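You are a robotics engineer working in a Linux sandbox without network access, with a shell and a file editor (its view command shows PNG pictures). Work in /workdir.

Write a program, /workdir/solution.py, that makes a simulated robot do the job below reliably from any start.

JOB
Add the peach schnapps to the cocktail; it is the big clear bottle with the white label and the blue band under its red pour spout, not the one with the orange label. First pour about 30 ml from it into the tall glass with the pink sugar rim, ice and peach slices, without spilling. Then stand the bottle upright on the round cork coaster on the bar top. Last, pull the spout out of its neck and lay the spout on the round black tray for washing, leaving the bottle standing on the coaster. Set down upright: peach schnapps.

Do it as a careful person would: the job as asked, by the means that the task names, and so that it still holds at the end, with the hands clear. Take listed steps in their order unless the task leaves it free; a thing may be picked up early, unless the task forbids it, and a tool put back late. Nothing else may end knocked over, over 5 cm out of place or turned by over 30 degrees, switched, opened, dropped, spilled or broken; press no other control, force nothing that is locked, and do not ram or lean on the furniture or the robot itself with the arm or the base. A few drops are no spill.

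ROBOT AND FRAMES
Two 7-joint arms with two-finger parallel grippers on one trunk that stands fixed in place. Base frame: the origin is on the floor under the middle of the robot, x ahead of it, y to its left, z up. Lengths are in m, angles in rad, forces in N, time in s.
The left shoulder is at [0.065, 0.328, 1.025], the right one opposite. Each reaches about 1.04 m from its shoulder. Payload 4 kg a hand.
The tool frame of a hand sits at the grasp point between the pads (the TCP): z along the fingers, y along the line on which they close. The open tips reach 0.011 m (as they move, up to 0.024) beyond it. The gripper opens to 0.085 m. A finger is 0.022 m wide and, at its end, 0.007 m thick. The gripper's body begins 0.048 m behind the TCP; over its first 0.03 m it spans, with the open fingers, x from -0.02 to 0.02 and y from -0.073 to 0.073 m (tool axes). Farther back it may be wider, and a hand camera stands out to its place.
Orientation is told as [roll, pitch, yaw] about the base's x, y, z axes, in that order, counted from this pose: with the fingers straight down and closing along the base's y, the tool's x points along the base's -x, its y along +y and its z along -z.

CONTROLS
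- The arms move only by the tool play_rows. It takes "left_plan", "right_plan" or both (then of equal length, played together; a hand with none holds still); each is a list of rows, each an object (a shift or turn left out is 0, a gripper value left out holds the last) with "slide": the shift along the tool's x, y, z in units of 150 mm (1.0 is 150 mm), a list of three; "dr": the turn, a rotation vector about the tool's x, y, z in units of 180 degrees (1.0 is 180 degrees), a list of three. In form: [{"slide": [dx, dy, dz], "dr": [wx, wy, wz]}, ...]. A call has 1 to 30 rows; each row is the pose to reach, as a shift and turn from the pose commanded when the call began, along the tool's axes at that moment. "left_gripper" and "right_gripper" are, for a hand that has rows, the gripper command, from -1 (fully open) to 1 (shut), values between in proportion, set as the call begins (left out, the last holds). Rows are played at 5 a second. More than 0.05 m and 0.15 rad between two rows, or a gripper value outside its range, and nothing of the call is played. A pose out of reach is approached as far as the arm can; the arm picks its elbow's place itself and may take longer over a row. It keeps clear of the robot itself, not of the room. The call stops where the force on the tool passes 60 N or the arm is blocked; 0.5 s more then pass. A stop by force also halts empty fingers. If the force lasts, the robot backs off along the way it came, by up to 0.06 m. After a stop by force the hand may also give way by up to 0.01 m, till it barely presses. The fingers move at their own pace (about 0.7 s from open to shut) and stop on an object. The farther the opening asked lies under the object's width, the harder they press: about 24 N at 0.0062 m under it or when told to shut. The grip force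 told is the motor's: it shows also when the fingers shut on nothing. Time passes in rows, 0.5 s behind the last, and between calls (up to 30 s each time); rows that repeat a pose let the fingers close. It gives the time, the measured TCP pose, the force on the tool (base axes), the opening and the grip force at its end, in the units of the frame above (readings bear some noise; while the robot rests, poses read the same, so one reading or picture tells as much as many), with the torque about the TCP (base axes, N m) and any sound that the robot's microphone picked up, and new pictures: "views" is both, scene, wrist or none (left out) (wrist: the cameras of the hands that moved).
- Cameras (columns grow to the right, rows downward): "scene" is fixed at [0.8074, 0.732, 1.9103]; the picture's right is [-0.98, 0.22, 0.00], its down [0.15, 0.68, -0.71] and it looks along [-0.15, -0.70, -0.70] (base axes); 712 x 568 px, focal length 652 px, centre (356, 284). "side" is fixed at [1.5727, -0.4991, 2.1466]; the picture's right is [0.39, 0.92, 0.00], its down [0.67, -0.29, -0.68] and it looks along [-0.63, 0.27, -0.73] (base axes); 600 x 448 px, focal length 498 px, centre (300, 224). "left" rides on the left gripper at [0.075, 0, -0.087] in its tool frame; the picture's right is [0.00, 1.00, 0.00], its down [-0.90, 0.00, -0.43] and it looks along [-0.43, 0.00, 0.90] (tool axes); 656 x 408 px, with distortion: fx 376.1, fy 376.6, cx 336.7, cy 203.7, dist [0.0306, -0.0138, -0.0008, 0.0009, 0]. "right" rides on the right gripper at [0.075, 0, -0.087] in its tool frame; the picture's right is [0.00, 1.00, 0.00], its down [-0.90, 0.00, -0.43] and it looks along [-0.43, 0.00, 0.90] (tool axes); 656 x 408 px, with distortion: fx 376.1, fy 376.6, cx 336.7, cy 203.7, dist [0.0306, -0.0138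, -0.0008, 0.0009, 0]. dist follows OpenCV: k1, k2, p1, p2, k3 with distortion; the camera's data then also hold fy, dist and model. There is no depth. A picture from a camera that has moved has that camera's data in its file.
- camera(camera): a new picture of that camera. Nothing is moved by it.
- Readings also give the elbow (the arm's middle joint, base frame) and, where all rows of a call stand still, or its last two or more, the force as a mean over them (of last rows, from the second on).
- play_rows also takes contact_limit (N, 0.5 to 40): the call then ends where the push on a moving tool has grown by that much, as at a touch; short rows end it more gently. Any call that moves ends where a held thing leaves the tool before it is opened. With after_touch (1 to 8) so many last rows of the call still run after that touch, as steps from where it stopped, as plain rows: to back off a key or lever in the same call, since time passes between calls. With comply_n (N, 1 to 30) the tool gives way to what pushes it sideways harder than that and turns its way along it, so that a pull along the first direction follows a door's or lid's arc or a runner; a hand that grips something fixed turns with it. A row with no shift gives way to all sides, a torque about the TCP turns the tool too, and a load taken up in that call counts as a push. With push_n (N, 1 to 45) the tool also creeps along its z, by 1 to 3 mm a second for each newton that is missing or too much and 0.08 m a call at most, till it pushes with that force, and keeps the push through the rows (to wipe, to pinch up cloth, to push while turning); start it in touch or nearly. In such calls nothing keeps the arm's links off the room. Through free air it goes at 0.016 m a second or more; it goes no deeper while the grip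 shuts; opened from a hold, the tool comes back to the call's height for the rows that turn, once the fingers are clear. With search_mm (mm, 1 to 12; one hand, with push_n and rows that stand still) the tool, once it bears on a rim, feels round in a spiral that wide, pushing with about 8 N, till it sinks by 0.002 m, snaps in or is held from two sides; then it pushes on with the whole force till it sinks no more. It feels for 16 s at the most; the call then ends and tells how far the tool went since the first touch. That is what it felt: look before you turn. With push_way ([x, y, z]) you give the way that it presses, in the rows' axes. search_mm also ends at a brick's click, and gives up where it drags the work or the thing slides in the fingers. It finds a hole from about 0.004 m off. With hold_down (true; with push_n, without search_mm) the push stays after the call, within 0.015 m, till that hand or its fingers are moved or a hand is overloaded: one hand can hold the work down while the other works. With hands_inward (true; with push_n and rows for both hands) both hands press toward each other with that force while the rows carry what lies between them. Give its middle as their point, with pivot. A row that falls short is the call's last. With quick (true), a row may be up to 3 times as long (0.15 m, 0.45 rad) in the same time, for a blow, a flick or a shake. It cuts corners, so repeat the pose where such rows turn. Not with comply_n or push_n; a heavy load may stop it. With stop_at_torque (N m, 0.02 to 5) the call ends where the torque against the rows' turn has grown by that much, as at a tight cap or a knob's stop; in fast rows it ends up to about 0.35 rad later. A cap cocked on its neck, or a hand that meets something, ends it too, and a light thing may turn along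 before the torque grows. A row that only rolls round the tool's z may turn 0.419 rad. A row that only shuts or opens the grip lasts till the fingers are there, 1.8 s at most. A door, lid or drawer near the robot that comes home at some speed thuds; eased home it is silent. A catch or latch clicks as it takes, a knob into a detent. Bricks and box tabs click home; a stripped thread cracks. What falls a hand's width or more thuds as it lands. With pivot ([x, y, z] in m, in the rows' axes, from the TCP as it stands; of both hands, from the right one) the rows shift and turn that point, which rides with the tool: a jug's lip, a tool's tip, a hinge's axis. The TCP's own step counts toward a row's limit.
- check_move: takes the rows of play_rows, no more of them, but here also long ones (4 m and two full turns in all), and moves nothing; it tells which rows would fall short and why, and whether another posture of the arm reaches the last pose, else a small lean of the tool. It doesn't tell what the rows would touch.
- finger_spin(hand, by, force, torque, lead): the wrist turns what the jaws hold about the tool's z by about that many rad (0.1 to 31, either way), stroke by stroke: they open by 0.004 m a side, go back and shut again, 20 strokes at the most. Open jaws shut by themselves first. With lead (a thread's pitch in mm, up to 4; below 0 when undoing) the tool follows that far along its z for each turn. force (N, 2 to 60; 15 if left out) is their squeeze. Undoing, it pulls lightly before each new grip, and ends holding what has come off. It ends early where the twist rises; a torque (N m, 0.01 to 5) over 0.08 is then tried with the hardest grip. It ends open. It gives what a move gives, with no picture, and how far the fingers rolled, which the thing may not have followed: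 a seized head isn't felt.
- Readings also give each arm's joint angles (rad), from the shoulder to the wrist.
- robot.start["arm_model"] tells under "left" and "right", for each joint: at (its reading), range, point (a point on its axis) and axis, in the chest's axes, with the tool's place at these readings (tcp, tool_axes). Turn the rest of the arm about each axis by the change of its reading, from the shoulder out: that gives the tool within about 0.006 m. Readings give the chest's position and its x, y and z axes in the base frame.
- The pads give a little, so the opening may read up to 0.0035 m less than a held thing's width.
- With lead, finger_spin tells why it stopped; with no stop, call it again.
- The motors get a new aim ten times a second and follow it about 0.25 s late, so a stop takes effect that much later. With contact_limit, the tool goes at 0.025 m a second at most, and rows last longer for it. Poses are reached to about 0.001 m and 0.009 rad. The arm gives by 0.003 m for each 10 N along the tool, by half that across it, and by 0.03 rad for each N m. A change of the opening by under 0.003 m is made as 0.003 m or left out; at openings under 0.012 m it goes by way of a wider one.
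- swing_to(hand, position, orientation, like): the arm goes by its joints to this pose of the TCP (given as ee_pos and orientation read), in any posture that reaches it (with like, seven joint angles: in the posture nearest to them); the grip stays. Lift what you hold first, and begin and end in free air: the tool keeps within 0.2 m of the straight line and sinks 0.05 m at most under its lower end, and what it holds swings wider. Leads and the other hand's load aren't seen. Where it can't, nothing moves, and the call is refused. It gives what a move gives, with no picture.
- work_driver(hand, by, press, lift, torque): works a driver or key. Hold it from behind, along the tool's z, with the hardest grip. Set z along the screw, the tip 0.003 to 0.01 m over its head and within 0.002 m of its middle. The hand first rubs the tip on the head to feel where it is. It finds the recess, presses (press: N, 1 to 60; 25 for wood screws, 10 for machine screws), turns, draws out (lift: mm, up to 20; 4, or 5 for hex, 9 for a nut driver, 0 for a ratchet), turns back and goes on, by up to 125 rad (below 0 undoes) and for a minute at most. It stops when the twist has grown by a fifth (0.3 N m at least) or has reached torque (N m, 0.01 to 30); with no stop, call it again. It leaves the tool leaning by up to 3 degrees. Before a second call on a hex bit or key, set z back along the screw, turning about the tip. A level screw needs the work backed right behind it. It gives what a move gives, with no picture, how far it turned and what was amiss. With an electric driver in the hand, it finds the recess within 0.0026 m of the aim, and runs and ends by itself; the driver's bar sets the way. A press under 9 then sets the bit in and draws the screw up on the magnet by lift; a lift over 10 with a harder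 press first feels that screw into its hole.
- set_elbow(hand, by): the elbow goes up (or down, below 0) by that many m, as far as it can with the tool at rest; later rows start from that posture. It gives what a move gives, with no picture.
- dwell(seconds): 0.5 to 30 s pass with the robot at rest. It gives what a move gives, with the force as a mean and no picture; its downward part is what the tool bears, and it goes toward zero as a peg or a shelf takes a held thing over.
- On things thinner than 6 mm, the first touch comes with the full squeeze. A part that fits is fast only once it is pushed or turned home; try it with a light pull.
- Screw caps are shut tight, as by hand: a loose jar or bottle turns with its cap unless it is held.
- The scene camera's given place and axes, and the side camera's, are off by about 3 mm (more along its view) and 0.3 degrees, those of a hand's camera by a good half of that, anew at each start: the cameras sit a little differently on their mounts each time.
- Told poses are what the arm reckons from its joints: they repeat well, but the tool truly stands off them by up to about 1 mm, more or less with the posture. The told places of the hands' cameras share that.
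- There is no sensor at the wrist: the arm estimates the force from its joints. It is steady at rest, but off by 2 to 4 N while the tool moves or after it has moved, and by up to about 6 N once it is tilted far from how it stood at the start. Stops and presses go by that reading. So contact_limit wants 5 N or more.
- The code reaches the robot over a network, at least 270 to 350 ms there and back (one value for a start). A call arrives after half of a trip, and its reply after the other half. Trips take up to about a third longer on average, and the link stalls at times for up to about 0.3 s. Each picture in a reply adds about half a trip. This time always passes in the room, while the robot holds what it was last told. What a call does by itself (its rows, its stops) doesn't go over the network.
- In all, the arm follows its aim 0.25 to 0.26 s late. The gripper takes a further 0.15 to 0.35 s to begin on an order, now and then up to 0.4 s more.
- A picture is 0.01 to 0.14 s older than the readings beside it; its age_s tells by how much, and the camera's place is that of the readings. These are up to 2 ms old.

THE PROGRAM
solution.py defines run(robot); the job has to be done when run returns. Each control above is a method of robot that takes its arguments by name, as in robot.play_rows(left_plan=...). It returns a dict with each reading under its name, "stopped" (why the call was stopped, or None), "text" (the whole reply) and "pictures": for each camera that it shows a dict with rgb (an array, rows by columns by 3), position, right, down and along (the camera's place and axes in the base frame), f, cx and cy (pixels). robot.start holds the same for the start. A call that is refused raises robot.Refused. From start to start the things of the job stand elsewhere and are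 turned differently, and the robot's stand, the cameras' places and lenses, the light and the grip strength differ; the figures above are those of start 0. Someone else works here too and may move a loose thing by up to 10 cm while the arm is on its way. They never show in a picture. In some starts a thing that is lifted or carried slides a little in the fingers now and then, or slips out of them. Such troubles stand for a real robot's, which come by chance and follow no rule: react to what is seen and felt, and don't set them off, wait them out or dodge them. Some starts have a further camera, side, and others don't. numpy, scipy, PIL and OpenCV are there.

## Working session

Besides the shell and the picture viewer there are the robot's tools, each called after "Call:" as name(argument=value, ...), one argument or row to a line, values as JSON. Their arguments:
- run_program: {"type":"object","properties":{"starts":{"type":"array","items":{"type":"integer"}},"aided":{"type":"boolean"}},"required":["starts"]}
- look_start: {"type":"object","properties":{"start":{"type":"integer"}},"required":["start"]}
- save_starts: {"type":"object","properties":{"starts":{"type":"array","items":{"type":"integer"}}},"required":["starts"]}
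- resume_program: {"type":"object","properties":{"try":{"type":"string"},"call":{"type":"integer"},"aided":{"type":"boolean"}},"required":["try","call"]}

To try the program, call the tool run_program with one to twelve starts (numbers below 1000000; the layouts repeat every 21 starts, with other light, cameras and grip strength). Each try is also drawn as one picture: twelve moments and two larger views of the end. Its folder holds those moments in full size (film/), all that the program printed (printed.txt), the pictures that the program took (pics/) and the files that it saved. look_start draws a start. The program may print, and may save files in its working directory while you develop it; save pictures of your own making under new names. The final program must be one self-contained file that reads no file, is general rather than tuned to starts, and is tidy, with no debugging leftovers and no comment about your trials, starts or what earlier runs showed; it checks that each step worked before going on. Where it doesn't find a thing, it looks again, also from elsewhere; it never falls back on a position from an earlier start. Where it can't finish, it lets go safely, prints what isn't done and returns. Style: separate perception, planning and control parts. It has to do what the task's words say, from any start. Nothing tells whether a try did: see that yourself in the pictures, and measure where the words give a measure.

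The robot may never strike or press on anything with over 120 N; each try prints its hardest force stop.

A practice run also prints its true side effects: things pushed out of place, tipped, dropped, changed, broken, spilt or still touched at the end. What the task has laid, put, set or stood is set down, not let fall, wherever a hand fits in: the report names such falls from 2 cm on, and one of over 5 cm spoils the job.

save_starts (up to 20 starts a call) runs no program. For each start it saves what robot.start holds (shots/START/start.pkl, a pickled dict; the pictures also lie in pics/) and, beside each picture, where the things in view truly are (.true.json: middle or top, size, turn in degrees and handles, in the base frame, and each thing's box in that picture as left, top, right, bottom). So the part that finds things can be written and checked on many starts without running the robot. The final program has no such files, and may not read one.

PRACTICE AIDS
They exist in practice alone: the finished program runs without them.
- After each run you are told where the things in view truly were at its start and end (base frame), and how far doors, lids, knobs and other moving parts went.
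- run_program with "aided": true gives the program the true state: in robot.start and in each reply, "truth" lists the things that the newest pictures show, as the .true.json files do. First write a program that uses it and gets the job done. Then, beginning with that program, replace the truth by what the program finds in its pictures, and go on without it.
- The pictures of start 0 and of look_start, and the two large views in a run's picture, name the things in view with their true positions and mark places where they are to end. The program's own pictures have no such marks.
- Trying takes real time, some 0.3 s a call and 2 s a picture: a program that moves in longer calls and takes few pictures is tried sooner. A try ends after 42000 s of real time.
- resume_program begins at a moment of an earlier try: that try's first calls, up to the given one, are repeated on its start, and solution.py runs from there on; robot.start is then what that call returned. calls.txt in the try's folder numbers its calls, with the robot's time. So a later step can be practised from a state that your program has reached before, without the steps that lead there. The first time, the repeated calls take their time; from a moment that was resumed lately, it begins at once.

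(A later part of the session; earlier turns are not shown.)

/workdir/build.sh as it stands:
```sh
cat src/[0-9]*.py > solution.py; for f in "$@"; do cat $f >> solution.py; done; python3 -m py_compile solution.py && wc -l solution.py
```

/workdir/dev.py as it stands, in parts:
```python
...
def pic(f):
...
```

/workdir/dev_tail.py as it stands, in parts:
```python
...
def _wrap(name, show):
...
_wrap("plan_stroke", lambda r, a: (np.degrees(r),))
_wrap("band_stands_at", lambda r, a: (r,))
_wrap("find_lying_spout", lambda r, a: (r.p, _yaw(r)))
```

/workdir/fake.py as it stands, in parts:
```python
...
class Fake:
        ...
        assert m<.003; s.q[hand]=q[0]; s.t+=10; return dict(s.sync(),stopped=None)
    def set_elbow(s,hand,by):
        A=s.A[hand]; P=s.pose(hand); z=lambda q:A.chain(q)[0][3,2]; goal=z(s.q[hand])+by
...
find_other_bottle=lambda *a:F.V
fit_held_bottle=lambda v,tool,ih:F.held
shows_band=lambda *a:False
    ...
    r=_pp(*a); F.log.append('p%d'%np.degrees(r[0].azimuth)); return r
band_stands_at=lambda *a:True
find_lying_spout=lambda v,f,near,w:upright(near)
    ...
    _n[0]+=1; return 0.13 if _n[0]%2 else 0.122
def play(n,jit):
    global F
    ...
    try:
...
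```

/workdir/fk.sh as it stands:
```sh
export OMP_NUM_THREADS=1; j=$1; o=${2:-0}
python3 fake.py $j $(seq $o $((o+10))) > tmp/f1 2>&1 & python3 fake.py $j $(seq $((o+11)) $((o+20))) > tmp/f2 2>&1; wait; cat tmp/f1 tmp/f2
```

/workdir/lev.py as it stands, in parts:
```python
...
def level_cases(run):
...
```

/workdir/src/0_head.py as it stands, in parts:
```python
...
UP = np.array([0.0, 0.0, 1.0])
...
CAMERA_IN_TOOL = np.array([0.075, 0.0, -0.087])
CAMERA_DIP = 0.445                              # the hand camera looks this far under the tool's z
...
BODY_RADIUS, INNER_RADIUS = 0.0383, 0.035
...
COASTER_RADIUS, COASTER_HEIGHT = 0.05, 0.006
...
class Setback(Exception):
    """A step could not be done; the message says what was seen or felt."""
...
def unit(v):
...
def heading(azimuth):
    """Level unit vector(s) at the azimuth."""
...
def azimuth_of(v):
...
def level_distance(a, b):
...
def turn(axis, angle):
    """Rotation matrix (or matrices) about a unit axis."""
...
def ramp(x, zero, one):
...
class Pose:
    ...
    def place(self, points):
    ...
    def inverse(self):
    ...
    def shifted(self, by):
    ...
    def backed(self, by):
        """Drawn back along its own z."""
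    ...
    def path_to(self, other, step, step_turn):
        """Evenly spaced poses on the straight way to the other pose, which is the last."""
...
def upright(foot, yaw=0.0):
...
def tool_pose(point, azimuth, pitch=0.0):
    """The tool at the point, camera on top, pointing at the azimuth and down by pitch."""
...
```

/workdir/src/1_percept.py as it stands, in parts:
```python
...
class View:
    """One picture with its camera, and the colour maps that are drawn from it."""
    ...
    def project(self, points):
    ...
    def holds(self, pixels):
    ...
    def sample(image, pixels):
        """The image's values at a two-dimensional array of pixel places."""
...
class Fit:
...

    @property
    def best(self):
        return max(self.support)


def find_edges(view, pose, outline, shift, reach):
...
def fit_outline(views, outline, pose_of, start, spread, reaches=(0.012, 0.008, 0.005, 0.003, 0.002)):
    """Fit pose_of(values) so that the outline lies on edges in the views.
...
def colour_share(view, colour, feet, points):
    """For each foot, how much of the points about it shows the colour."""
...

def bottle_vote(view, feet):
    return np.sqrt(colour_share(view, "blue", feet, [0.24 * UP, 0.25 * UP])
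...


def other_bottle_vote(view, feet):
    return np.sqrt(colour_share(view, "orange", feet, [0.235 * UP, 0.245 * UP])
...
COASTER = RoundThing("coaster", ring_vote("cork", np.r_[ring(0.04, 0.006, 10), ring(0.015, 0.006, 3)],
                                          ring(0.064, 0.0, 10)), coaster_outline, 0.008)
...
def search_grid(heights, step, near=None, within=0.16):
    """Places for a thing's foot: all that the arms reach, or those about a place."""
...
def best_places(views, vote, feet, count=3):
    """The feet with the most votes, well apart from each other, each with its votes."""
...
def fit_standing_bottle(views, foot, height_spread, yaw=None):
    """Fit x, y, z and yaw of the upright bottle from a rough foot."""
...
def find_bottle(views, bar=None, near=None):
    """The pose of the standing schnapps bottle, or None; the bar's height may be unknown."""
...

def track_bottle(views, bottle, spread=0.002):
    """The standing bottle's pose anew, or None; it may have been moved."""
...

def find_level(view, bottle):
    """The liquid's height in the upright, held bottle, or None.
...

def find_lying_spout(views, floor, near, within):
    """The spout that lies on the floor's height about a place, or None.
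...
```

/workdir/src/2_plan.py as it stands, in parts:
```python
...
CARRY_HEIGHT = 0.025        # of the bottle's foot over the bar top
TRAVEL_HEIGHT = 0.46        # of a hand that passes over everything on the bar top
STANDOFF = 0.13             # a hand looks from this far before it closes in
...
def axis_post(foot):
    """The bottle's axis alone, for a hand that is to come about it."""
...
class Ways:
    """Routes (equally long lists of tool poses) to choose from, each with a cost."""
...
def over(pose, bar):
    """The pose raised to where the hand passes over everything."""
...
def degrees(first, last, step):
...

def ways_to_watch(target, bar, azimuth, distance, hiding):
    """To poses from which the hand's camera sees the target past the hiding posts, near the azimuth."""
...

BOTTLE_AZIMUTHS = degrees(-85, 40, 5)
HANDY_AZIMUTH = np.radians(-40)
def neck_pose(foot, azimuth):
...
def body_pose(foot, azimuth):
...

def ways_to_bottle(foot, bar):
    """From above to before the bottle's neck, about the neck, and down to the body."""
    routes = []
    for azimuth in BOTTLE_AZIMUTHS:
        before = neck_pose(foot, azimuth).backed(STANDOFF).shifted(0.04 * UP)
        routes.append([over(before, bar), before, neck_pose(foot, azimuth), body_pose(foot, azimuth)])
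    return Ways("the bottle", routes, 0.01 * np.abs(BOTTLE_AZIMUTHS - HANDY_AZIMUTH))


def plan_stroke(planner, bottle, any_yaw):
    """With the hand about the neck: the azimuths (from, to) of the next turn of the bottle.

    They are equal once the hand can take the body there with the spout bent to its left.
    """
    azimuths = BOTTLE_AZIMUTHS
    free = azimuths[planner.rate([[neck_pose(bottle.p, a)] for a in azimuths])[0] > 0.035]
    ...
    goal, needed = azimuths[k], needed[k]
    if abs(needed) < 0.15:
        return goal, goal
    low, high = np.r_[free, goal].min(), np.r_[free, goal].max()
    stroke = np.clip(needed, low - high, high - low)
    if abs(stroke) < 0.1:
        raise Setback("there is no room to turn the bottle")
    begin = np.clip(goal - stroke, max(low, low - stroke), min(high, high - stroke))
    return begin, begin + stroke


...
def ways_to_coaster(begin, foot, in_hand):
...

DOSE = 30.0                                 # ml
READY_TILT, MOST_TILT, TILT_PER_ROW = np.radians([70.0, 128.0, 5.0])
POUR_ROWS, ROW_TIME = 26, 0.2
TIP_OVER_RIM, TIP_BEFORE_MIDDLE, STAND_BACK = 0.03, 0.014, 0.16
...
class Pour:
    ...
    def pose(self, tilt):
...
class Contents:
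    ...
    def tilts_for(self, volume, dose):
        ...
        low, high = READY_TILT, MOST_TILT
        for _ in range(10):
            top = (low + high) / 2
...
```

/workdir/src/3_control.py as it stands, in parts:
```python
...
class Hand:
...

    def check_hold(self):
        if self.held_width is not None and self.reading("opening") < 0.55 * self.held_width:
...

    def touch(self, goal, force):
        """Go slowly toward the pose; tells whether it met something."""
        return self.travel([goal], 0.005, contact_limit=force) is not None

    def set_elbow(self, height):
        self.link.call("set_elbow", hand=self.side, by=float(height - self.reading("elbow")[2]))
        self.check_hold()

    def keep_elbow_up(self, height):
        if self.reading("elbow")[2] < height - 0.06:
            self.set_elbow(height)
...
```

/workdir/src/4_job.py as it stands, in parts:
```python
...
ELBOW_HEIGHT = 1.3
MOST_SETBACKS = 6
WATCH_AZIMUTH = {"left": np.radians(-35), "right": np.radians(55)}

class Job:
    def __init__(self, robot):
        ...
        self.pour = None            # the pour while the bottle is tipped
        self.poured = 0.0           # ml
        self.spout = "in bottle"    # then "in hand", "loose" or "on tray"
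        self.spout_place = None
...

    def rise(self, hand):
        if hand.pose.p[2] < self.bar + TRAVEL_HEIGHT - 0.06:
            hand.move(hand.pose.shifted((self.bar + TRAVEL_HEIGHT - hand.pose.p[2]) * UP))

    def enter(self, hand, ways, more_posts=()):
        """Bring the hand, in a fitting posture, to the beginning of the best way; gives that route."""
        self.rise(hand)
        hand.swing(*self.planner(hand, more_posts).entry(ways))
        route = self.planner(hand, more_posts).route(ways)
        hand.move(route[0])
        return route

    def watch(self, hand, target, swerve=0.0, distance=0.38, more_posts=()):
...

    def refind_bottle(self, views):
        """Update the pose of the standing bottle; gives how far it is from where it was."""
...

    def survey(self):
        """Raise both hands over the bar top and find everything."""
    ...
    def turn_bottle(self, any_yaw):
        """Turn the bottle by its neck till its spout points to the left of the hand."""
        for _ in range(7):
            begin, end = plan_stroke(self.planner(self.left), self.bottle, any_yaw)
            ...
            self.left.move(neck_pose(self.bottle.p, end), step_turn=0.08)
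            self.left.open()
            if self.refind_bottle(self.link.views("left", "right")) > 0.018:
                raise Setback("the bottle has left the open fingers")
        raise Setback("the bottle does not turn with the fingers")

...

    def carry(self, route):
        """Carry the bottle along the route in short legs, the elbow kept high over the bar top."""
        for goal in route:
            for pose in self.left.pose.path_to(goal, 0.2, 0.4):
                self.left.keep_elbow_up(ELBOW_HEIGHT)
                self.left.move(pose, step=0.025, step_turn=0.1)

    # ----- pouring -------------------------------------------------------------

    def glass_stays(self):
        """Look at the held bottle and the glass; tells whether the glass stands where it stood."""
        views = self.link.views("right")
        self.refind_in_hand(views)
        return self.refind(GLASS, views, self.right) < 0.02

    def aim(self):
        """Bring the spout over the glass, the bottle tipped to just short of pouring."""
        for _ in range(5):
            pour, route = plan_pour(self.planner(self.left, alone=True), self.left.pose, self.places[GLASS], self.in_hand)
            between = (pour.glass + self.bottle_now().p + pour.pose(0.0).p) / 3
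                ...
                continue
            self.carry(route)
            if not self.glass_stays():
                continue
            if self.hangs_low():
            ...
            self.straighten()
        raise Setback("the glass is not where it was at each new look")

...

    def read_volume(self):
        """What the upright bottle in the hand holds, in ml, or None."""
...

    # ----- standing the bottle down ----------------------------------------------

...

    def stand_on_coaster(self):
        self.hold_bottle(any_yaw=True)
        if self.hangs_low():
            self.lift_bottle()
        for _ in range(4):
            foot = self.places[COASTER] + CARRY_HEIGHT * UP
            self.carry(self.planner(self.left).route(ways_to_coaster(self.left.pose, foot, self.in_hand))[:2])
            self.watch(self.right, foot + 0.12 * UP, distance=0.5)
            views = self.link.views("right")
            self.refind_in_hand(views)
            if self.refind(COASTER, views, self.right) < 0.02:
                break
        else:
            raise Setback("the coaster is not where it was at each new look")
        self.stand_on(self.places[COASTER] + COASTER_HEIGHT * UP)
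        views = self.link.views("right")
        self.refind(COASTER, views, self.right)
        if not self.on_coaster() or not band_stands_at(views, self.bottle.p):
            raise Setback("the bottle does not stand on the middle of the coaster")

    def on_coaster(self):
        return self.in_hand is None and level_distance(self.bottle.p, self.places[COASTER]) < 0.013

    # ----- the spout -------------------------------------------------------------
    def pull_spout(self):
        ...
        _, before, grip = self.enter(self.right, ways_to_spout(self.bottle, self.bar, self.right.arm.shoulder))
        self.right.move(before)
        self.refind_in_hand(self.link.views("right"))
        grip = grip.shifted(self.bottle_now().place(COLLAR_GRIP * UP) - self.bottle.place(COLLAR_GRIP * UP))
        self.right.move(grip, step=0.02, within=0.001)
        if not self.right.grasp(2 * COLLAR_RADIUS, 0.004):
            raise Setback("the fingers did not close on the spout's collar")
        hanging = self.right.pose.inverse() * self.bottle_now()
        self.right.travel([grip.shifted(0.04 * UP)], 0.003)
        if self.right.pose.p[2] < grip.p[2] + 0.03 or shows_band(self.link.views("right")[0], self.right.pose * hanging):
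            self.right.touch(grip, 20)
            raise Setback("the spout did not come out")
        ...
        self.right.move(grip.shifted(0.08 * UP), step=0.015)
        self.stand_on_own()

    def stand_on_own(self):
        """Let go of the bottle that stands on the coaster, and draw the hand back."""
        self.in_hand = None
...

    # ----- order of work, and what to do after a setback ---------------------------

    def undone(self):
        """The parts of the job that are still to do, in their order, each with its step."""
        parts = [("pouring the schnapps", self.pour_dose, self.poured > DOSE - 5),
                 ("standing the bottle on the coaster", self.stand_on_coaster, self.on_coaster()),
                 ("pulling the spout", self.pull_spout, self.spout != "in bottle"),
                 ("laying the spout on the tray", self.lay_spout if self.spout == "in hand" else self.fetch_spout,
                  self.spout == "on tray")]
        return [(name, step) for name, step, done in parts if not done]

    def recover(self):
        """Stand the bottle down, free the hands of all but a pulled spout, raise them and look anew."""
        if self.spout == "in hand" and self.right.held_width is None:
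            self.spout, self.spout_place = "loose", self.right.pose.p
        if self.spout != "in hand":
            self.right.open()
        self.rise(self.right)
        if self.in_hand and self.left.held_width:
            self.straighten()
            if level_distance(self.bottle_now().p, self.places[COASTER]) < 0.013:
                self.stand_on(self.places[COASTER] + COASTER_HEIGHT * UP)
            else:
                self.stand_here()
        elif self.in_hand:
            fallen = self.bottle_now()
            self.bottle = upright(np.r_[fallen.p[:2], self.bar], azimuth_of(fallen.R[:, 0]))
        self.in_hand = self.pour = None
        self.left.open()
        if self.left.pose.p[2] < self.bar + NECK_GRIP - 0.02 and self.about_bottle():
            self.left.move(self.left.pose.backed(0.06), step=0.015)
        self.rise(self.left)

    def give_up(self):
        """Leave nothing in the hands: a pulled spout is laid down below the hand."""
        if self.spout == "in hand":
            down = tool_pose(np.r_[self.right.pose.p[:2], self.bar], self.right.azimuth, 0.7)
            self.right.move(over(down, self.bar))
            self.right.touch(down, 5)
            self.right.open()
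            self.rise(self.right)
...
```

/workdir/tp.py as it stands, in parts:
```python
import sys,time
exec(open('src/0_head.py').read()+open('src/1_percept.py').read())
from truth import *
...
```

View /workdir/tmp/a.png

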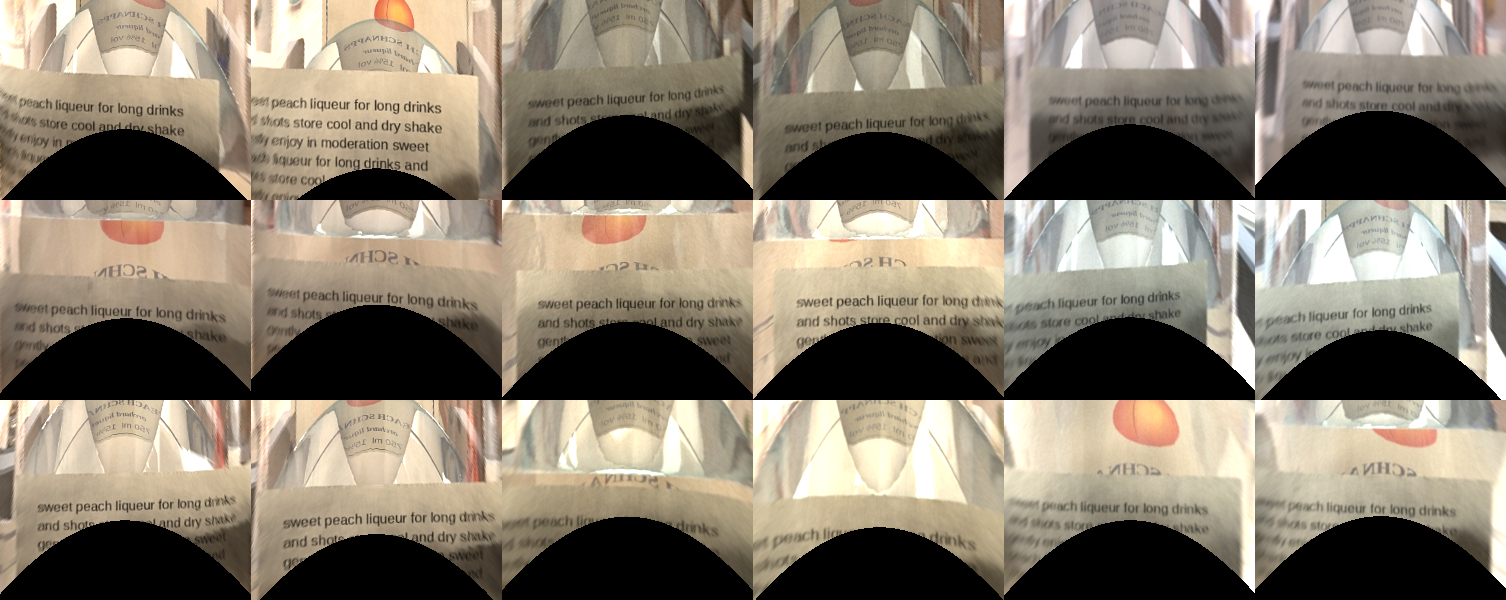

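```bash
cd /workdir && cp -r src src_v012 && python3 - <<'E'
import re
p='src/1_percept.py'; s=open(p).read()
a=s.index('def find_level(view, bottle):'); b=s.index('def find_lying_spout')
new='''WALL_STEP = 0.00025
WALL_HEIGHTS = np.arange(0.175, 0.075, -WALL_STEP)


def unrolled_wall(view, bottle, radius, half_angle, count):
    """The picture on the bottle's near wall (far wall: radius below 0), and where it is in sight."""
    spokes = heading(azimuth_of(bottle.inverse().place(view.eye)) + np.linspace(-half_angle, half_angle, count))
    pixels = view.project(bottle.place(radius * spokes + WALL_HEIGHTS[:, None, None] * UP))
    return view.sample(view.rgb, pixels) + 4, view.holds(pixels)


def find_level(view, bottle):
    """The liquid's height in the upright, held bottle, or None.

    Seen from the holding hand, the surface meets the far wall in a thin teal line.
    """
    wall, _ = unrolled_wall(view, bottle, -INNER_RADIUS, 0.85, 61)
    r, g, b = cv2.split(cv2.GaussianBlur(wall, (0, 0), 1.2))
    teal = np.log(g * b / r ** 2) / 2
    line = np.clip(teal - np.roll(teal, 9, 0), 0, 0.09) + np.clip(teal - np.roll(teal, -9, 0), -0.01, 0.04)
    line *= ramp(teal - np.percentile(teal, 70), -0.04, 0.0)
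    line[:9] = line[-9:] = 0
    strength = cv2.dilate(line, np.ones((11, 1))).mean(1)
    middle = int(np.clip(strength.argmax(), 14, len(WALL_HEIGHTS) - 15))
    if strength[middle] < 0.04:
        return None
    near = line[middle - 14:middle + 15]
    return float(np.median(WALL_HEIGHTS[middle - 14 + near.argmax(0)][near.max(0) >= strength[middle] / 2]))


def label_print(view, bottle):
    """The print on the label that faces the holding hand."""
    wall, in_sight = unrolled_wall(view, bottle, BODY_RADIUS, 0.75, 215)
    grey = np.log(wall[..., 1])
    return np.clip(cv2.GaussianBlur(grey, (0, 0), 1.0) - cv2.GaussianBlur(grey, (0, 0), 3.5), -0.1, 0.1) * in_sight


def find_slide(earlier, later):
    """By how much the bottle stands higher in the later of two label prints, or None."""
    top, bottom = (int(np.argmin(np.abs(WALL_HEIGHTS - height))) for height in (0.141, 0.129))
    _, likeness, _, (_, row) = cv2.minMaxLoc(cv2.matchTemplate(later, earlier[top:bottom, 35:-35], cv2.TM_CCORR_NORMED))
    return (top - row) * WALL_STEP if likeness > 0.55 else None


def find_band(views, foot):
    """The foot of the bottle that stands about there, by its blue band alone, or None."""
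    fit = fit_outline(views, band_outline, upright, foot, [0.01, 0.01, 0.001])
    return np.r_[fit.pose.p[:2], foot[2]] if fit.best > 0.4 else None


'''
open(p,'w').write(s[:a]+new+s[b:])
E
cat > lev3.py <<'E'
exec(open('lev.py').read().split("if __name__")[0])
C=Contents()
def tool_of(f):
    v=View(pic(f)); r,d,al=v.axes; y=r; z=-np.sin(CAMERA_DIP)*d+np.cos(CAMERA_DIP)*al; R=np.c_[np.cross(y,z),y,z]
    return Pose(v.eye-R@CAMERA_IN_TOOL,R)
for run in sys.argv[1:]:
    cs=list(level_cases(run))[-2:]
    if len(cs)<2: continue
    (f1,B1,r1),(f2,B2,r2)=cs; v1,v2=View(pic(f1)),View(pic(f2))
    B=tool_of(f2)*(tool_of(f1).inverse()*B1)
    a,b=label_print(v1,B1),label_print(v2,B)
    top,bottom=136,184; m=cv2.matchTemplate(b,a[top:bottom,35:-35],cv2.TM_CCORR_NORMED); prof=m.max(1); k=prof.argmax(); prof2=prof.copy(); prof2[max(k-8,0):k+8]=0
    s=find_slide(a,b); l1=find_level(v1,B1); l2=find_level(v2,B.shifted((s or 0)*UP))
    print(run[5:],'match %.2f next %.2f'%(prof[k],prof2.max()),'slide',s,'levels',l1 and round(l1,4),l2 and round(l2,4),'ml',l1 and l2 and round(C.volume(l1)-C.volume(l2)))
E
python3 lev3.py runs/009* runs/011* runs/012*
```

```text
009_start0 match 0.93 next 0.26 slide 0.0 levels 0.1337 0.127 ml 26
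009_start1 match 0.47 next 0.28 slide None levels 0.1392 0.1275 ml 46
009_start20 match 0.96 next 0.30 slide 0.0 levels 0.1565 0.1485 ml 31
011_start0 match 0.87 next 0.22 slide -0.00025 levels 0.1337 0.1272 ml 25
011_start1 match 0.70 next 0.25 slide -0.00425 levels 0.1392 0.1332 ml 23
011_start11 match 0.80 next 0.28 slide -0.00175 levels 0.1197 0.113 ml 26
011_start15 match 0.78 next 0.29 slide -0.003 levels 0.1267 0.119 ml 30
011_start2 match 0.94 next 0.31 slide 0.0 levels 0.1152 0.1072 ml 31
011_start20 match 0.94 next 0.22 slide 0.0 levels 0.156 0.149 ml 27
011_start4 match 0.92 next 0.27 slide 0.0 levels 0.1517 0.1442 ml 29
011_start9 match 0.59 next 0.23 slide -0.002 levels 0.1422 0.1372 ml 19
012_start42 match 0.81 next 0.42 slide 0.00975 levels 0.1142 0.1055 ml 34
012_start43 match 0.76 next 0.28 slide -0.002 levels 0.1322 0.123 ml 36
012_start44 match 0.94 next 0.34 slide 0.0 levels 0.1202 0.1125 ml 30
012_start45 match 0.93 next 0.18 slide 0.0 levels 0.1527 0.1457 ml 27
012_start46 match 0.81 next 0.32 slide 0.00075 levels 0.1535 0.1452 ml 32
012_start47 match 0.96 next 0.30 slide 0.0 levels 0.1237 0.116 ml 30
012_start48 match 0.99 next 0.28 slide 0.0 levels 0.1267 0.117 ml 38
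012_start49 match 0.43 next 0.20 slide None levels 0.1407 0.1327 ml 31
012_start50 match 0.88 next 0.34 slide 0.00025 levels 0.1162 0.1072 ml 35
012_start51 match 0.89 next 0.21 slide -0.00125 levels 0.1577 0.1497 ml 31
```

```bash
cd /workdir && python3 - <<'E'
def sub(p,a,b,n=1):
    s=open(p).read(); assert s.count(a)>=1,(p,a); assert n!=1 or s.count(a)==1,(p,a,s.count(a)); open(p,'w').write(s.replace(a,b))
def block(p,a,b,new):
    s=open(p).read(); i=s.index(a); j=s.index(b,i); open(p,'w').write(s[:i]+new+s[j:])
P='src/1_percept.py'
sub(P,'likeness > 0.55 else None','likeness > 0.5 else None')
block(P,'def bottle_vote','def other_bottle_vote','''def band_vote(view, feet):
    return colour_share(view, "blue", feet, [0.24 * UP, 0.25 * UP, 0.26 * UP])


def nozzle_vote(view, feet):
    return colour_share(view, "red", feet, [0.298 * UP, 0.312 * UP])


def bottle_vote(view, feet):
    return np.sqrt(band_vote(view, feet) * nozzle_vote(view, feet))


''')
block(P,'def find_band','def find_lying_spout','')
block(P,'def track_bottle','WALL_STEP = ','''def track_bottle(views, bottle):
    """The standing bottle's pose anew, or None; it may have been moved."""
    fit = fit_standing_bottle(views, bottle.p, 0.002)
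    return fit.pose if fit.best > 0.55 else find_bottle(views, bottle.p[2], bottle.p)


def track_band(views, bottle):
    """As track_bottle, by the blue band alone; the bottle is taken not to have turned."""
    feet = [bottle.p] + [foot for foot, _ in best_places(views, band_vote, search_grid(bottle.p[2], 0.004, bottle.p), 2)]
    fit = max((fit_outline(views, band_outline, upright, foot, [0.01, 0.01, 0.001]) for foot in feet),
              key=lambda f: sum(f.support))
    return Pose(np.r_[fit.pose.p[:2], bottle.p[2]], bottle.R) if fit.best > 0.4 else None


def fit_held_bottle(views, tool, in_hand, outline):
    """The bottle's pose in the tool frame after it may have slid or turned between the pads, or None."""
    def held(v):
        return Pose(np.array([v[0], 0, v[1]]), turn((0, 1, 0), v[2])) * in_hand * upright(np.zeros(3), v[3])

    fits = [fit_outline(views, outline, lambda v: tool * held(v), [slide, 0, 0, 0], [0.015, 0.002, 0.05, 0.1])
            for slide in (0.0, -0.015, 0.015, -0.03)]
    fit = max(fits, key=lambda f: sum(f.support) - 3 * abs(f.values[0]))
    return held(fit.values) if fit.best > 0.45 else None


def shows_spout(view, bottle):
    """Whether the red spout is seen on top of the bottle."""
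    return nozzle_vote(view, bottle.place([[0, 0, 0.3]]) - 0.3 * UP)[0] > 0.3


def shows_band(view, bottle):
    """Whether the top of the blue band is seen where the bottle's pose puts it."""
    return band_vote(view, bottle.place([[0, 0, 0.26]]) - 0.25 * UP)[0] > 0.3


''')

P='src/2_plan.py'
sub(P,'BOTTLE_AZIMUTHS = degrees(-85, 40, 5)','BOTTLE_AZIMUTHS = degrees(-100, 40, 5)')
block(P,'def ways_to_bottle','def plan_stroke','''def ways_to_bottle(foot, bar):
    """From above to before the bottle's neck, about the neck with room to turn it, and down to the body."""
    routes, costs = [], []
    for azimuth in BOTTLE_AZIMUTHS:
        neck = neck_pose(foot, azimuth)
        before = neck.backed(STANDOFF).shifted(0.04 * UP)
        for stroke in (-0.6, 0.6, 0.0):
            if BOTTLE_AZIMUTHS[0] <= azimuth + stroke <= BOTTLE_AZIMUTHS[-1]:
                routes.append([over(before, bar), before, neck, neck_pose(foot, azimuth + stroke), neck,
                               body_pose(foot, azimuth)])
                costs.append(0.01 * abs(azimuth - HANDY_AZIMUTH) - 0.05 * abs(stroke))
    return Ways("the bottle", routes, costs)


''')
sub(P,'''    if abs(needed) < 0.15:
        return goal, goal
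    low, high = np.r_[free, goal].min(), np.r_[free, goal].max()
    stroke = np.clip(needed, low - high, high - low)
    if abs(stroke) < 0.1:
        raise Setback("there is no room to turn the bottle")
''','''    low, high = np.r_[free, goal].min(), np.r_[free, goal].max()
    stroke = np.clip(needed, low - high, high - low)
    if abs(stroke) < 0.15:
        if abs(needed) > 0.45:
            raise Setback("there is no room to turn the bottle")
        return goal, goal
''')
sub(P,'''def ways_to_watch(''','''def ways_up(pose, bar):
    """To the travelling height: straight up, or back as well where the arm is stretched far."""
    azimuth, pitch = azimuth_of(np.cross(UP, pose.R[:, 1])), np.arcsin(-pose.R[2, 2])
    backs = np.array([0.0, 0.1, 0.2, 0.3])
    tops = [over(tool_pose(pose.p - back * heading(azimuth), azimuth, pitch * (1 - 2.5 * back)), bar) for back in backs]
    return Ways("the travelling height", [[pose.shifted(0.04 * UP), top] for top in tops], 0.2 * backs)


def ways_to_watch(''')

P='src/3_control.py'
sub(P,'''    def check_hold(self):''','''    @property
    def load(self):
        return -self.reading("contact_force")[2]

    def check_hold(self):''')
block(P,'    def touch(','    def set_elbow','''    def touch(self, goal, force):
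        """Go slowly toward the pose; tells whether it met something, which stops it twice at one place."""
        stop = None
        while self.travel([goal], 0.005, contact_limit=force):
            if stop is not None and np.linalg.norm(goal.p - stop) - np.linalg.norm(goal.p - self.pose.p) < 0.004:
                return True
            stop = self.pose.p
        return False

''')

P='src/4_job.py'
block(P,'    def rise(self, hand):','    def enter(','''    def rise(self, hand):
        """Bring the hand to the travelling height; straight up if no way is better."""
        if hand.pose.p[2] > self.bar + TRAVEL_HEIGHT - 0.06:
            return
        ways = ways_up(hand.pose, self.bar)
        try:
            route = self.planner(hand, [axis_post(self.bottle_now().p)]).route(ways)
        except Setback:
            route = ways.routes[0]
        hand.move(*route)

''')
block(P,'    def refind_bottle(','    def survey(','''    def refind_bottle(self, views, track=track_bottle):
        """Update the pose of the standing bottle; gives how far it is from where it was."""
        before = self.bottle
        track = track if self.spout == "in bottle" else track_band
        self.bottle = self.search("schnapps bottle", lambda v: track(v, before), views,
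                                  self.right, before.place(0.25 * UP))
        return level_distance(before.p, self.bottle.p)

    def refind_in_hand(self, views):
        outline = bottle_outline if self.spout == "in bottle" else band_outline
        self.in_hand = self.search("held bottle", lambda v: fit_held_bottle(v, self.left.pose, self.in_hand, outline),
                                   views, self.right, self.bottle_now().place(0.25 * UP))

''')
sub(P,'for _ in range(7):','for _ in range(10):')
block(P,'    def carry(','    # ----- pouring','''    def carry(self, route):
        """Carry the bottle along the route in short legs; tells whether it got there without slipping down."""
        for goal in route:
            for pose in self.left.pose.path_to(goal, 0.06, 0.3):
                load = self.left.load
                self.left.keep_elbow_up(ELBOW_HEIGHT)
                self.left.move(pose, step=0.02, step_turn=0.1, within=0.012)
                if self.left.load < load - 4.5:
                    self.refind_in_hand(self.link.views("right"))
                    if self.hangs_low():
                        self.lift_bottle()
                        return False
        return True

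''')
sub(P,'''            self.carry(route)
            if not self.glass_stays():
''','''            if not self.carry(route) or not self.glass_stays():
''')
sub(P,'''        for _ in range(5):
            pour, route''','''        for _ in range(6):
            pour, route''')
sub(P,'raise Setback("the glass is not where it was at each new look")','raise Setback("the glass or the held bottle is elsewhere at each new look")')
block(P,'    def read_volume(','    # ----- standing the bottle','''    def calm_view(self):
        """The holding hand's view of the bottle once the liquid has come to rest."""
        self.link.call("dwell", seconds=1.0)
        return self.link.views("left")[0]

    def level_after(self, in_hand, label):
        """The level, or None, read against the label as it was seen with the bottle so held."""
        view, bottle = self.calm_view(), self.left.pose * in_hand
        slide = find_slide(label, label_print(view, bottle))
        return None if slide is None else find_level(view, bottle.shifted(slide * UP))

    def pour_dose(self):
        """Pour what is missing in one timed tilt, and see that the level has sunk."""
        self.hold_bottle(any_yaw=False)
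        self.lift_bottle()
        view, in_hand = self.calm_view(), self.in_hand
        label = label_print(view, self.bottle_now())
        before = find_level(view, self.bottle_now()) or find_level(self.calm_view(), self.bottle_now())
        volume = self.contents.volume(before or MIDDLING_LEVEL)
        self.aim()
        earlier, self.poured = self.poured, DOSE
        stopped = self.left.play([self.pour.pose(tilt) for tilt in self.contents.tilts_for(volume, DOSE - earlier)])
        self.straighten()
        self.refind_in_hand(self.link.views("right"))
        after = self.level_after(in_hand, label)
        if before is None or after is None:
            print("The level in the bottle could not be read; the dose is by time alone.")
            return
        sunk = max(volume - self.contents.volume(after), 0.0)
        print(f"The level has sunk by about {sunk:.0f} ml.")
        if stopped or sunk < 0.4 * (DOSE - earlier):
            self.poured = earlier + sunk

''')
sub(P,'''        self.left.open()

    def stand_here(self):''','''        self.left.open()
        self.refind_bottle(self.link.views("right"), track_band)

    def stand_here(self):''')
block(P,'    def stand_on_coaster(','    def on_coaster(','''    def stand_on_coaster(self):
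        self.hold_bottle(any_yaw=True)
        if self.hangs_low():
            self.lift_bottle()
        for _ in range(6):
            foot = self.places[COASTER] + CARRY_HEIGHT * UP
            if not self.carry(self.planner(self.left).route(ways_to_coaster(self.left.pose, foot, self.in_hand))[:2]):
                continue
            self.watch(self.right, foot + 0.12 * UP, distance=0.5)
            views = self.link.views("right")
            self.refind_in_hand(views)
            if self.refind(COASTER, views, self.right) < 0.02:
                break
            if self.hangs_low():
                self.lift_bottle()
        else:
            raise Setback("the coaster or the held bottle is elsewhere at each new look")
        self.stand_on(self.places[COASTER] + COASTER_HEIGHT * UP)
        self.refind(COASTER, self.link.views("right"), self.right)
        if not self.on_coaster():
            raise Setback("the bottle does not stand on the middle of the coaster")

''')
sub(P,'''        self.right.move(before)
        self.refind_in_hand(self.link.views("right"))
''','''        self.right.move(before)
        views = self.link.views("right")
        if shows_band(views[0], self.bottle_now()) and not shows_spout(views[0], self.bottle_now()):
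            self.spout, self.spout_place = "loose", self.bottle.p
            self.leave_bottle()
            return
        self.refind_in_hand(views)
''')
sub(P,'self.right.touch(grip, 20)','self.right.touch(grip, 10)')
sub(P,'stand_on_own','leave_bottle',0)
sub('src/2_plan.py','DOSE = 30.0                                 # ml\n','DOSE = 30.0                                 # ml\nMIDDLING_LEVEL = 0.13                       # stands in for a level that cannot be read\n')
sub('dev_tail.py','_wrap("band_stands_at", lambda r, a: (r,))','_wrap("track_band", lambda r, a: (r.p,))\n_wrap("shows_spout", lambda r, a: (r,))\n_wrap("find_slide", lambda r, a: (r,))')
sub('fake.py','band_stands_at=lambda *a:True','track_band=lambda *a:F.B\nshows_spout=lambda *a:True\nlabel_print=lambda *a:None\nfind_slide=lambda *a:0.0')
sub('fake.py','fit_held_bottle=lambda v,tool,ih:F.held','fit_held_bottle=lambda v,tool,ih,o:F.held')
sub('fake.py','def play(n,jit):','Job.refind_bottle.__defaults__=(track_bottle,)\n_print=print\ndef play(n,jit):')
E
grep -n "def touch" -A9 src/3_control.py; bash fk.sh 0 | grep -v "^The level"
```

```text
97:    def touch(self, goal, force):
98-        """Go slowly toward the pose; tells whether it met something, which stops it twice at one place."""
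99-        stop = None
100-        while self.travel([goal], 0.005, contact_limit=force):
101-            if stop is not None and np.linalg.norm(goal.p - stop) - np.linalg.norm(goal.p - self.pose.p) < 0.004:
102-                return True
103-            stop = self.pose.p
104-        return False
105-
106-    def set_elbow(self, height):
0 ok n-99 b-64 p-55 b-60 F51 pitch43 {'elbl': (-0.006, 'pour')} T179 cpu3
1 ok n-94 n-94 b-59 p-55 b-69 F61 pitch51 {'elbl': (0.019, 'pour')} T184 cpu3
2 ok b-15 p-45 b-49 F44 pitch36 {} T167 cpu2
3 ok n-84 b-69 p-55 b-70 F59 pitch43 {'GV': (0.021, 'pour')} T175 cpu3
4 ok n-99 b-39 p-55 b-70 F53 pitch52 {} T179 cpu3
5 ok n-64 b-39 p-65 b-70 F67 pitch36 {'GV': (0.022, 'pour')} T172 cpu2
6 ok n-26 b-65 p-55 b-59 F50 pitch44 {} T175 cpu2
7 ok n-69 b-49 p-55 b-70 F54 pitch35 {} T172 cpu2
8 ok b-39 p-55 b-70 F57 pitch20 {} T162 cpu2
9 ok n-74 n-74 b-54 p-55 b-69 F59 pitch36 {} T183 cpu3
10 ok n-99 b-39 p-45 b-69 F59 pitch44 {} T170 cpu2
11 ok n-98 b-54 p-55 b-70 F53 pitch44 {} T179 cpu3
12 ok b-30 p-45 b-90 F54 pitch52 {} T169 cpu2
13 ok n24 n24 b14 p-55 b-69 F62 pitch52 {'GV': (0.022, 'pour')} T188 cpu3
14 ok b-39 p-45 b-90 F58 pitch59 {} T159 cpu2
15 ok b-64 p-55 b-59 F38 pitch52 {} T167 cpu2
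16 ok b-64 p-55 b-59 F53 pitch52 {} T160 cpu2
17 ok n-89 b-39 p-55 b-90 F54 pitch59 {'GV': (0.02, 'pour')} T175 cpu2
18 ok b4 p-55 b-69 F59 pitch52 {} T161 cpu2
19 ok n-64 n-69 b-54 p-75 b-69 F53 pitch52 {'GV': (0.02, 'pour')} T185 cpu2
20 ok n-8 b-40 p-14 b9 F29 pitch43 {'easel': (0.011, 'lay_')} T180 cpu2
```

```bash
cd /workdir && python3 - <<'E'
def sub(p,a,b,n=1):
    s=open(p).read(); assert s.count(a)>=1,(p,a); assert n!=1 or s.count(a)==1,(p,a,s.count(a)); open(p,'w').write(s.replace(a,b))
def block(p,a,b,new):
    s=open(p).read(); i=s.index(a); j=s.index(b,i) if b else len(s); open(p,'w').write(s[:i]+new+s[j:])
P='src/4_job.py'
sub(P,'''        self.poured = 0.0           # ml
''','''        self.poured, self.pours = 0.0, 0    # ml, and how often
''')
sub(P,'''        earlier, self.poured = self.poured, DOSE
''','''        earlier, self.poured, self.pours = self.poured, DOSE, self.pours + 1
''')
sub(P,'''        if stopped or sunk < 0.4 * (DOSE - earlier):
            self.poured = earlier + sunk
''','''        if stopped or sunk < 0.4 * (DOSE - earlier):
            self.poured = earlier + sunk
''')
block(P,'    # ----- order of work',None,'''    # ----- order of work, and what to do after a setback ---------------------------

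    def undone(self):
        """The parts of the job that are still to do, in their order, each with its step."""
        parts = [("pouring the schnapps", self.pour_dose, self.poured > DOSE - 5),
                 ("standing the bottle on the coaster", self.stand_on_coaster, self.on_coaster()),
                 ("pulling the spout", self.pull_spout, self.spout != "in bottle"),
                 ("laying the spout on the tray", self.lay_spout if self.spout == "in hand" else self.fetch_spout,
                  self.spout == "on tray")]
        return [(name, step) for name, step, done in parts if not done]

    def review(self):
        """With the hands clear, see where the bottle and the coaster stand now."""
        self.rise(self.right)
        self.watch(self.left, self.bottle.place(0.12 * UP), distance=0.5)
        views = self.link.views("left")
        self.refind_bottle(views)
        self.refind(COASTER, views, self.left)

    def work(self):
        """Do what is undone, till a last look finds nothing more or a step meets with a setback."""
        for _ in range(MOST_STEPS):
            if not self.undone():
                self.review()
            if not self.undone() or (self.pours >= MOST_POURS and self.undone()[0][1] == self.pour_dose):
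                return
            self.undone()[0][1]()

    def recover(self):
        """Stand the bottle down, free the hands of all but a pulled spout, and raise them."""
        if self.spout == "in hand" and self.right.held_width is None:
            self.spout, self.spout_place = "loose", self.right.pose.p
        if self.spout != "in hand":
            self.right.open()
            self.rise(self.right)
        if self.in_hand and self.left.held_width:
            self.straighten()
            self.stand_here()
        elif self.in_hand:
            slipped = self.bottle_now()
            self.bottle = upright(np.r_[slipped.p[:2], self.bar], azimuth_of(slipped.R[:, 0]))
        self.in_hand = self.pour = None
        self.left.open()
        if self.about_bottle():
            self.leave_bottle()
        self.rise(self.left)
        self.rise(self.right)

    def give_up(self):
        """Leave nothing in the hands: a pulled spout is laid down below the hand."""
        self.recover()
        if self.spout == "in hand":
            down = tool_pose(np.r_[self.right.pose.p[:2], self.bar], self.right.azimuth, 0.7)
            self.right.move(over(down, self.bar))
            self.right.touch(down, 5)
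            self.right.open()
            self.rise(self.right)


def attempt(action):
    """Carry the action out; tells whether it went without a setback, and prints one."""
    try:
        action()
    except Setback as setback:
        print(f"Setback: {setback}.")
        return False
    return True


def run(robot):
    job = Job(robot)
    if not attempt(job.survey):
        print("Not done: any of the job.")
        return
    for _ in range(MOST_SETBACKS):
        if attempt(job.work):
            break
        attempt(job.recover)
    if job.undone():
        attempt(job.give_up)
        print("Not done: " + "; ".join(name for name, _ in job.undone()) + ".")
    else:
        print("Done: the schnapps is poured, the bottle stands on the coaster, the spout lies on the tray.")
''')
sub(P,'MOST_SETBACKS = 6\n','MOST_SETBACKS, MOST_STEPS, MOST_POURS = 8, 12, 2\n')
block(P,'    def stand_here(self):','    def stand_on_coaster(','''    def stand_here(self):
        """Stand the held bottle down where it is: wholly on the coaster, or clear of its edge."""
        coaster = self.places[COASTER]
        away = np.r_[self.bottle_now().p[:2], self.bar] - coaster
        if np.linalg.norm(away) < 0.013:
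            self.stand_on(coaster + COASTER_HEIGHT * UP)
        else:
            self.stand_on(coaster + unit(away) * max(np.linalg.norm(away), COASTER_RADIUS + BODY_RADIUS + 0.006))

''')
sub(P,'''        """Let go of the bottle that stands on the coaster, and draw the hand back."""''','''        """Let go of the standing bottle, and draw the hand back."""''')
s=open('fake.py').read()
s=s.replace("step()\n    except","step()\n        F.stage='revi'; job.review()\n    except")
open('fake.py','w').write(s)
E
bash fk.sh 1 21 | grep -v "^The level"; bash build.sh dev_tail.py
```

```text
21 ok n-99 b-64 p-55 b-60 F51 pitch35 {'elbl': (-0.006, 'pour')} T188 cpu2
22 ok n-94 n-94 b-59 p-55 b-80 F59 pitch51 {'elbl': (0.019, 'pour')} T187 cpu3
23 ok b-15 p-45 b-49 F44 pitch36 {} T167 cpu2
24 ok n-94 b-49 p-55 b-69 F59 pitch43 {} T174 cpu2
25 ok n-99 b-39 p-65 b-59 F53 pitch52 {'GV': (0.017, 'pour'), 'easel': (0.011, 'pull')} T181 cpu2
26 ok n-64 b-39 p-65 b-80 F63 pitch36 {'GV': (0.022, 'pour')} T175 cpu2
27 ok n-26 b-65 p-55 b-59 F50 pitch52 {} T181 cpu2
28 ok n-49 n-49 b-39 p-45 b-59 F51 pitch35 {} T192 cpu3
29 ok b-39 p-45 b-69 F57 pitch20 {} T168 cpu2
30 ok n-74 n-74 b-54 p-55 b-69 F61 pitch36 {} T188 cpu3
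31 ok n-99 b-39 p-45 b-69 F59 pitch35 {} T175 cpu2
32 ok n-98 b-54 p-55 b-49 F52 pitch44 {'elbl': (0.009, 'pour')} T182 cpu2
33 ok b-30 p-35 b-99 F54 pitch60 {'easel': (0.005, 'revi')} T174 cpu2
34 ok n24 n24 b14 p-55 b-69 F53 pitch52 {'GV': (0.022, 'pour')} T191 cpu3
35 ok b-39 p-45 b-90 F58 pitch44 {} T162 cpu2
36 ok n-54 b-34 p-55 b-60 F38 pitch52 {'GV': (0.022, 'pour')} T183 cpu2
37 ok b-64 p-55 b-59 F53 pitch52 {'GV': (0.021, 'lay_')} T165 cpu2
38 ok n-89 b-39 p-55 b-80 F60 pitch59 {'GV': (0.02, 'pour')} T176 cpu2
39 ok b4 p-55 b-69 F59 pitch35 {} T163 cpu2
40 ok n24 n24 n24 n24 n24 n29 n29 b14 p-45 b-79 F52 pitch52 {'GV': (0.021, 'pour'), 'easel': (0.0, 'lay_')} T226 cpu3
41 ok n-8 b-40 p-25 b9 F26 pitch44 {'easel': (0.01, 'lay_')} T175 cpu2
1683 solution.py
```

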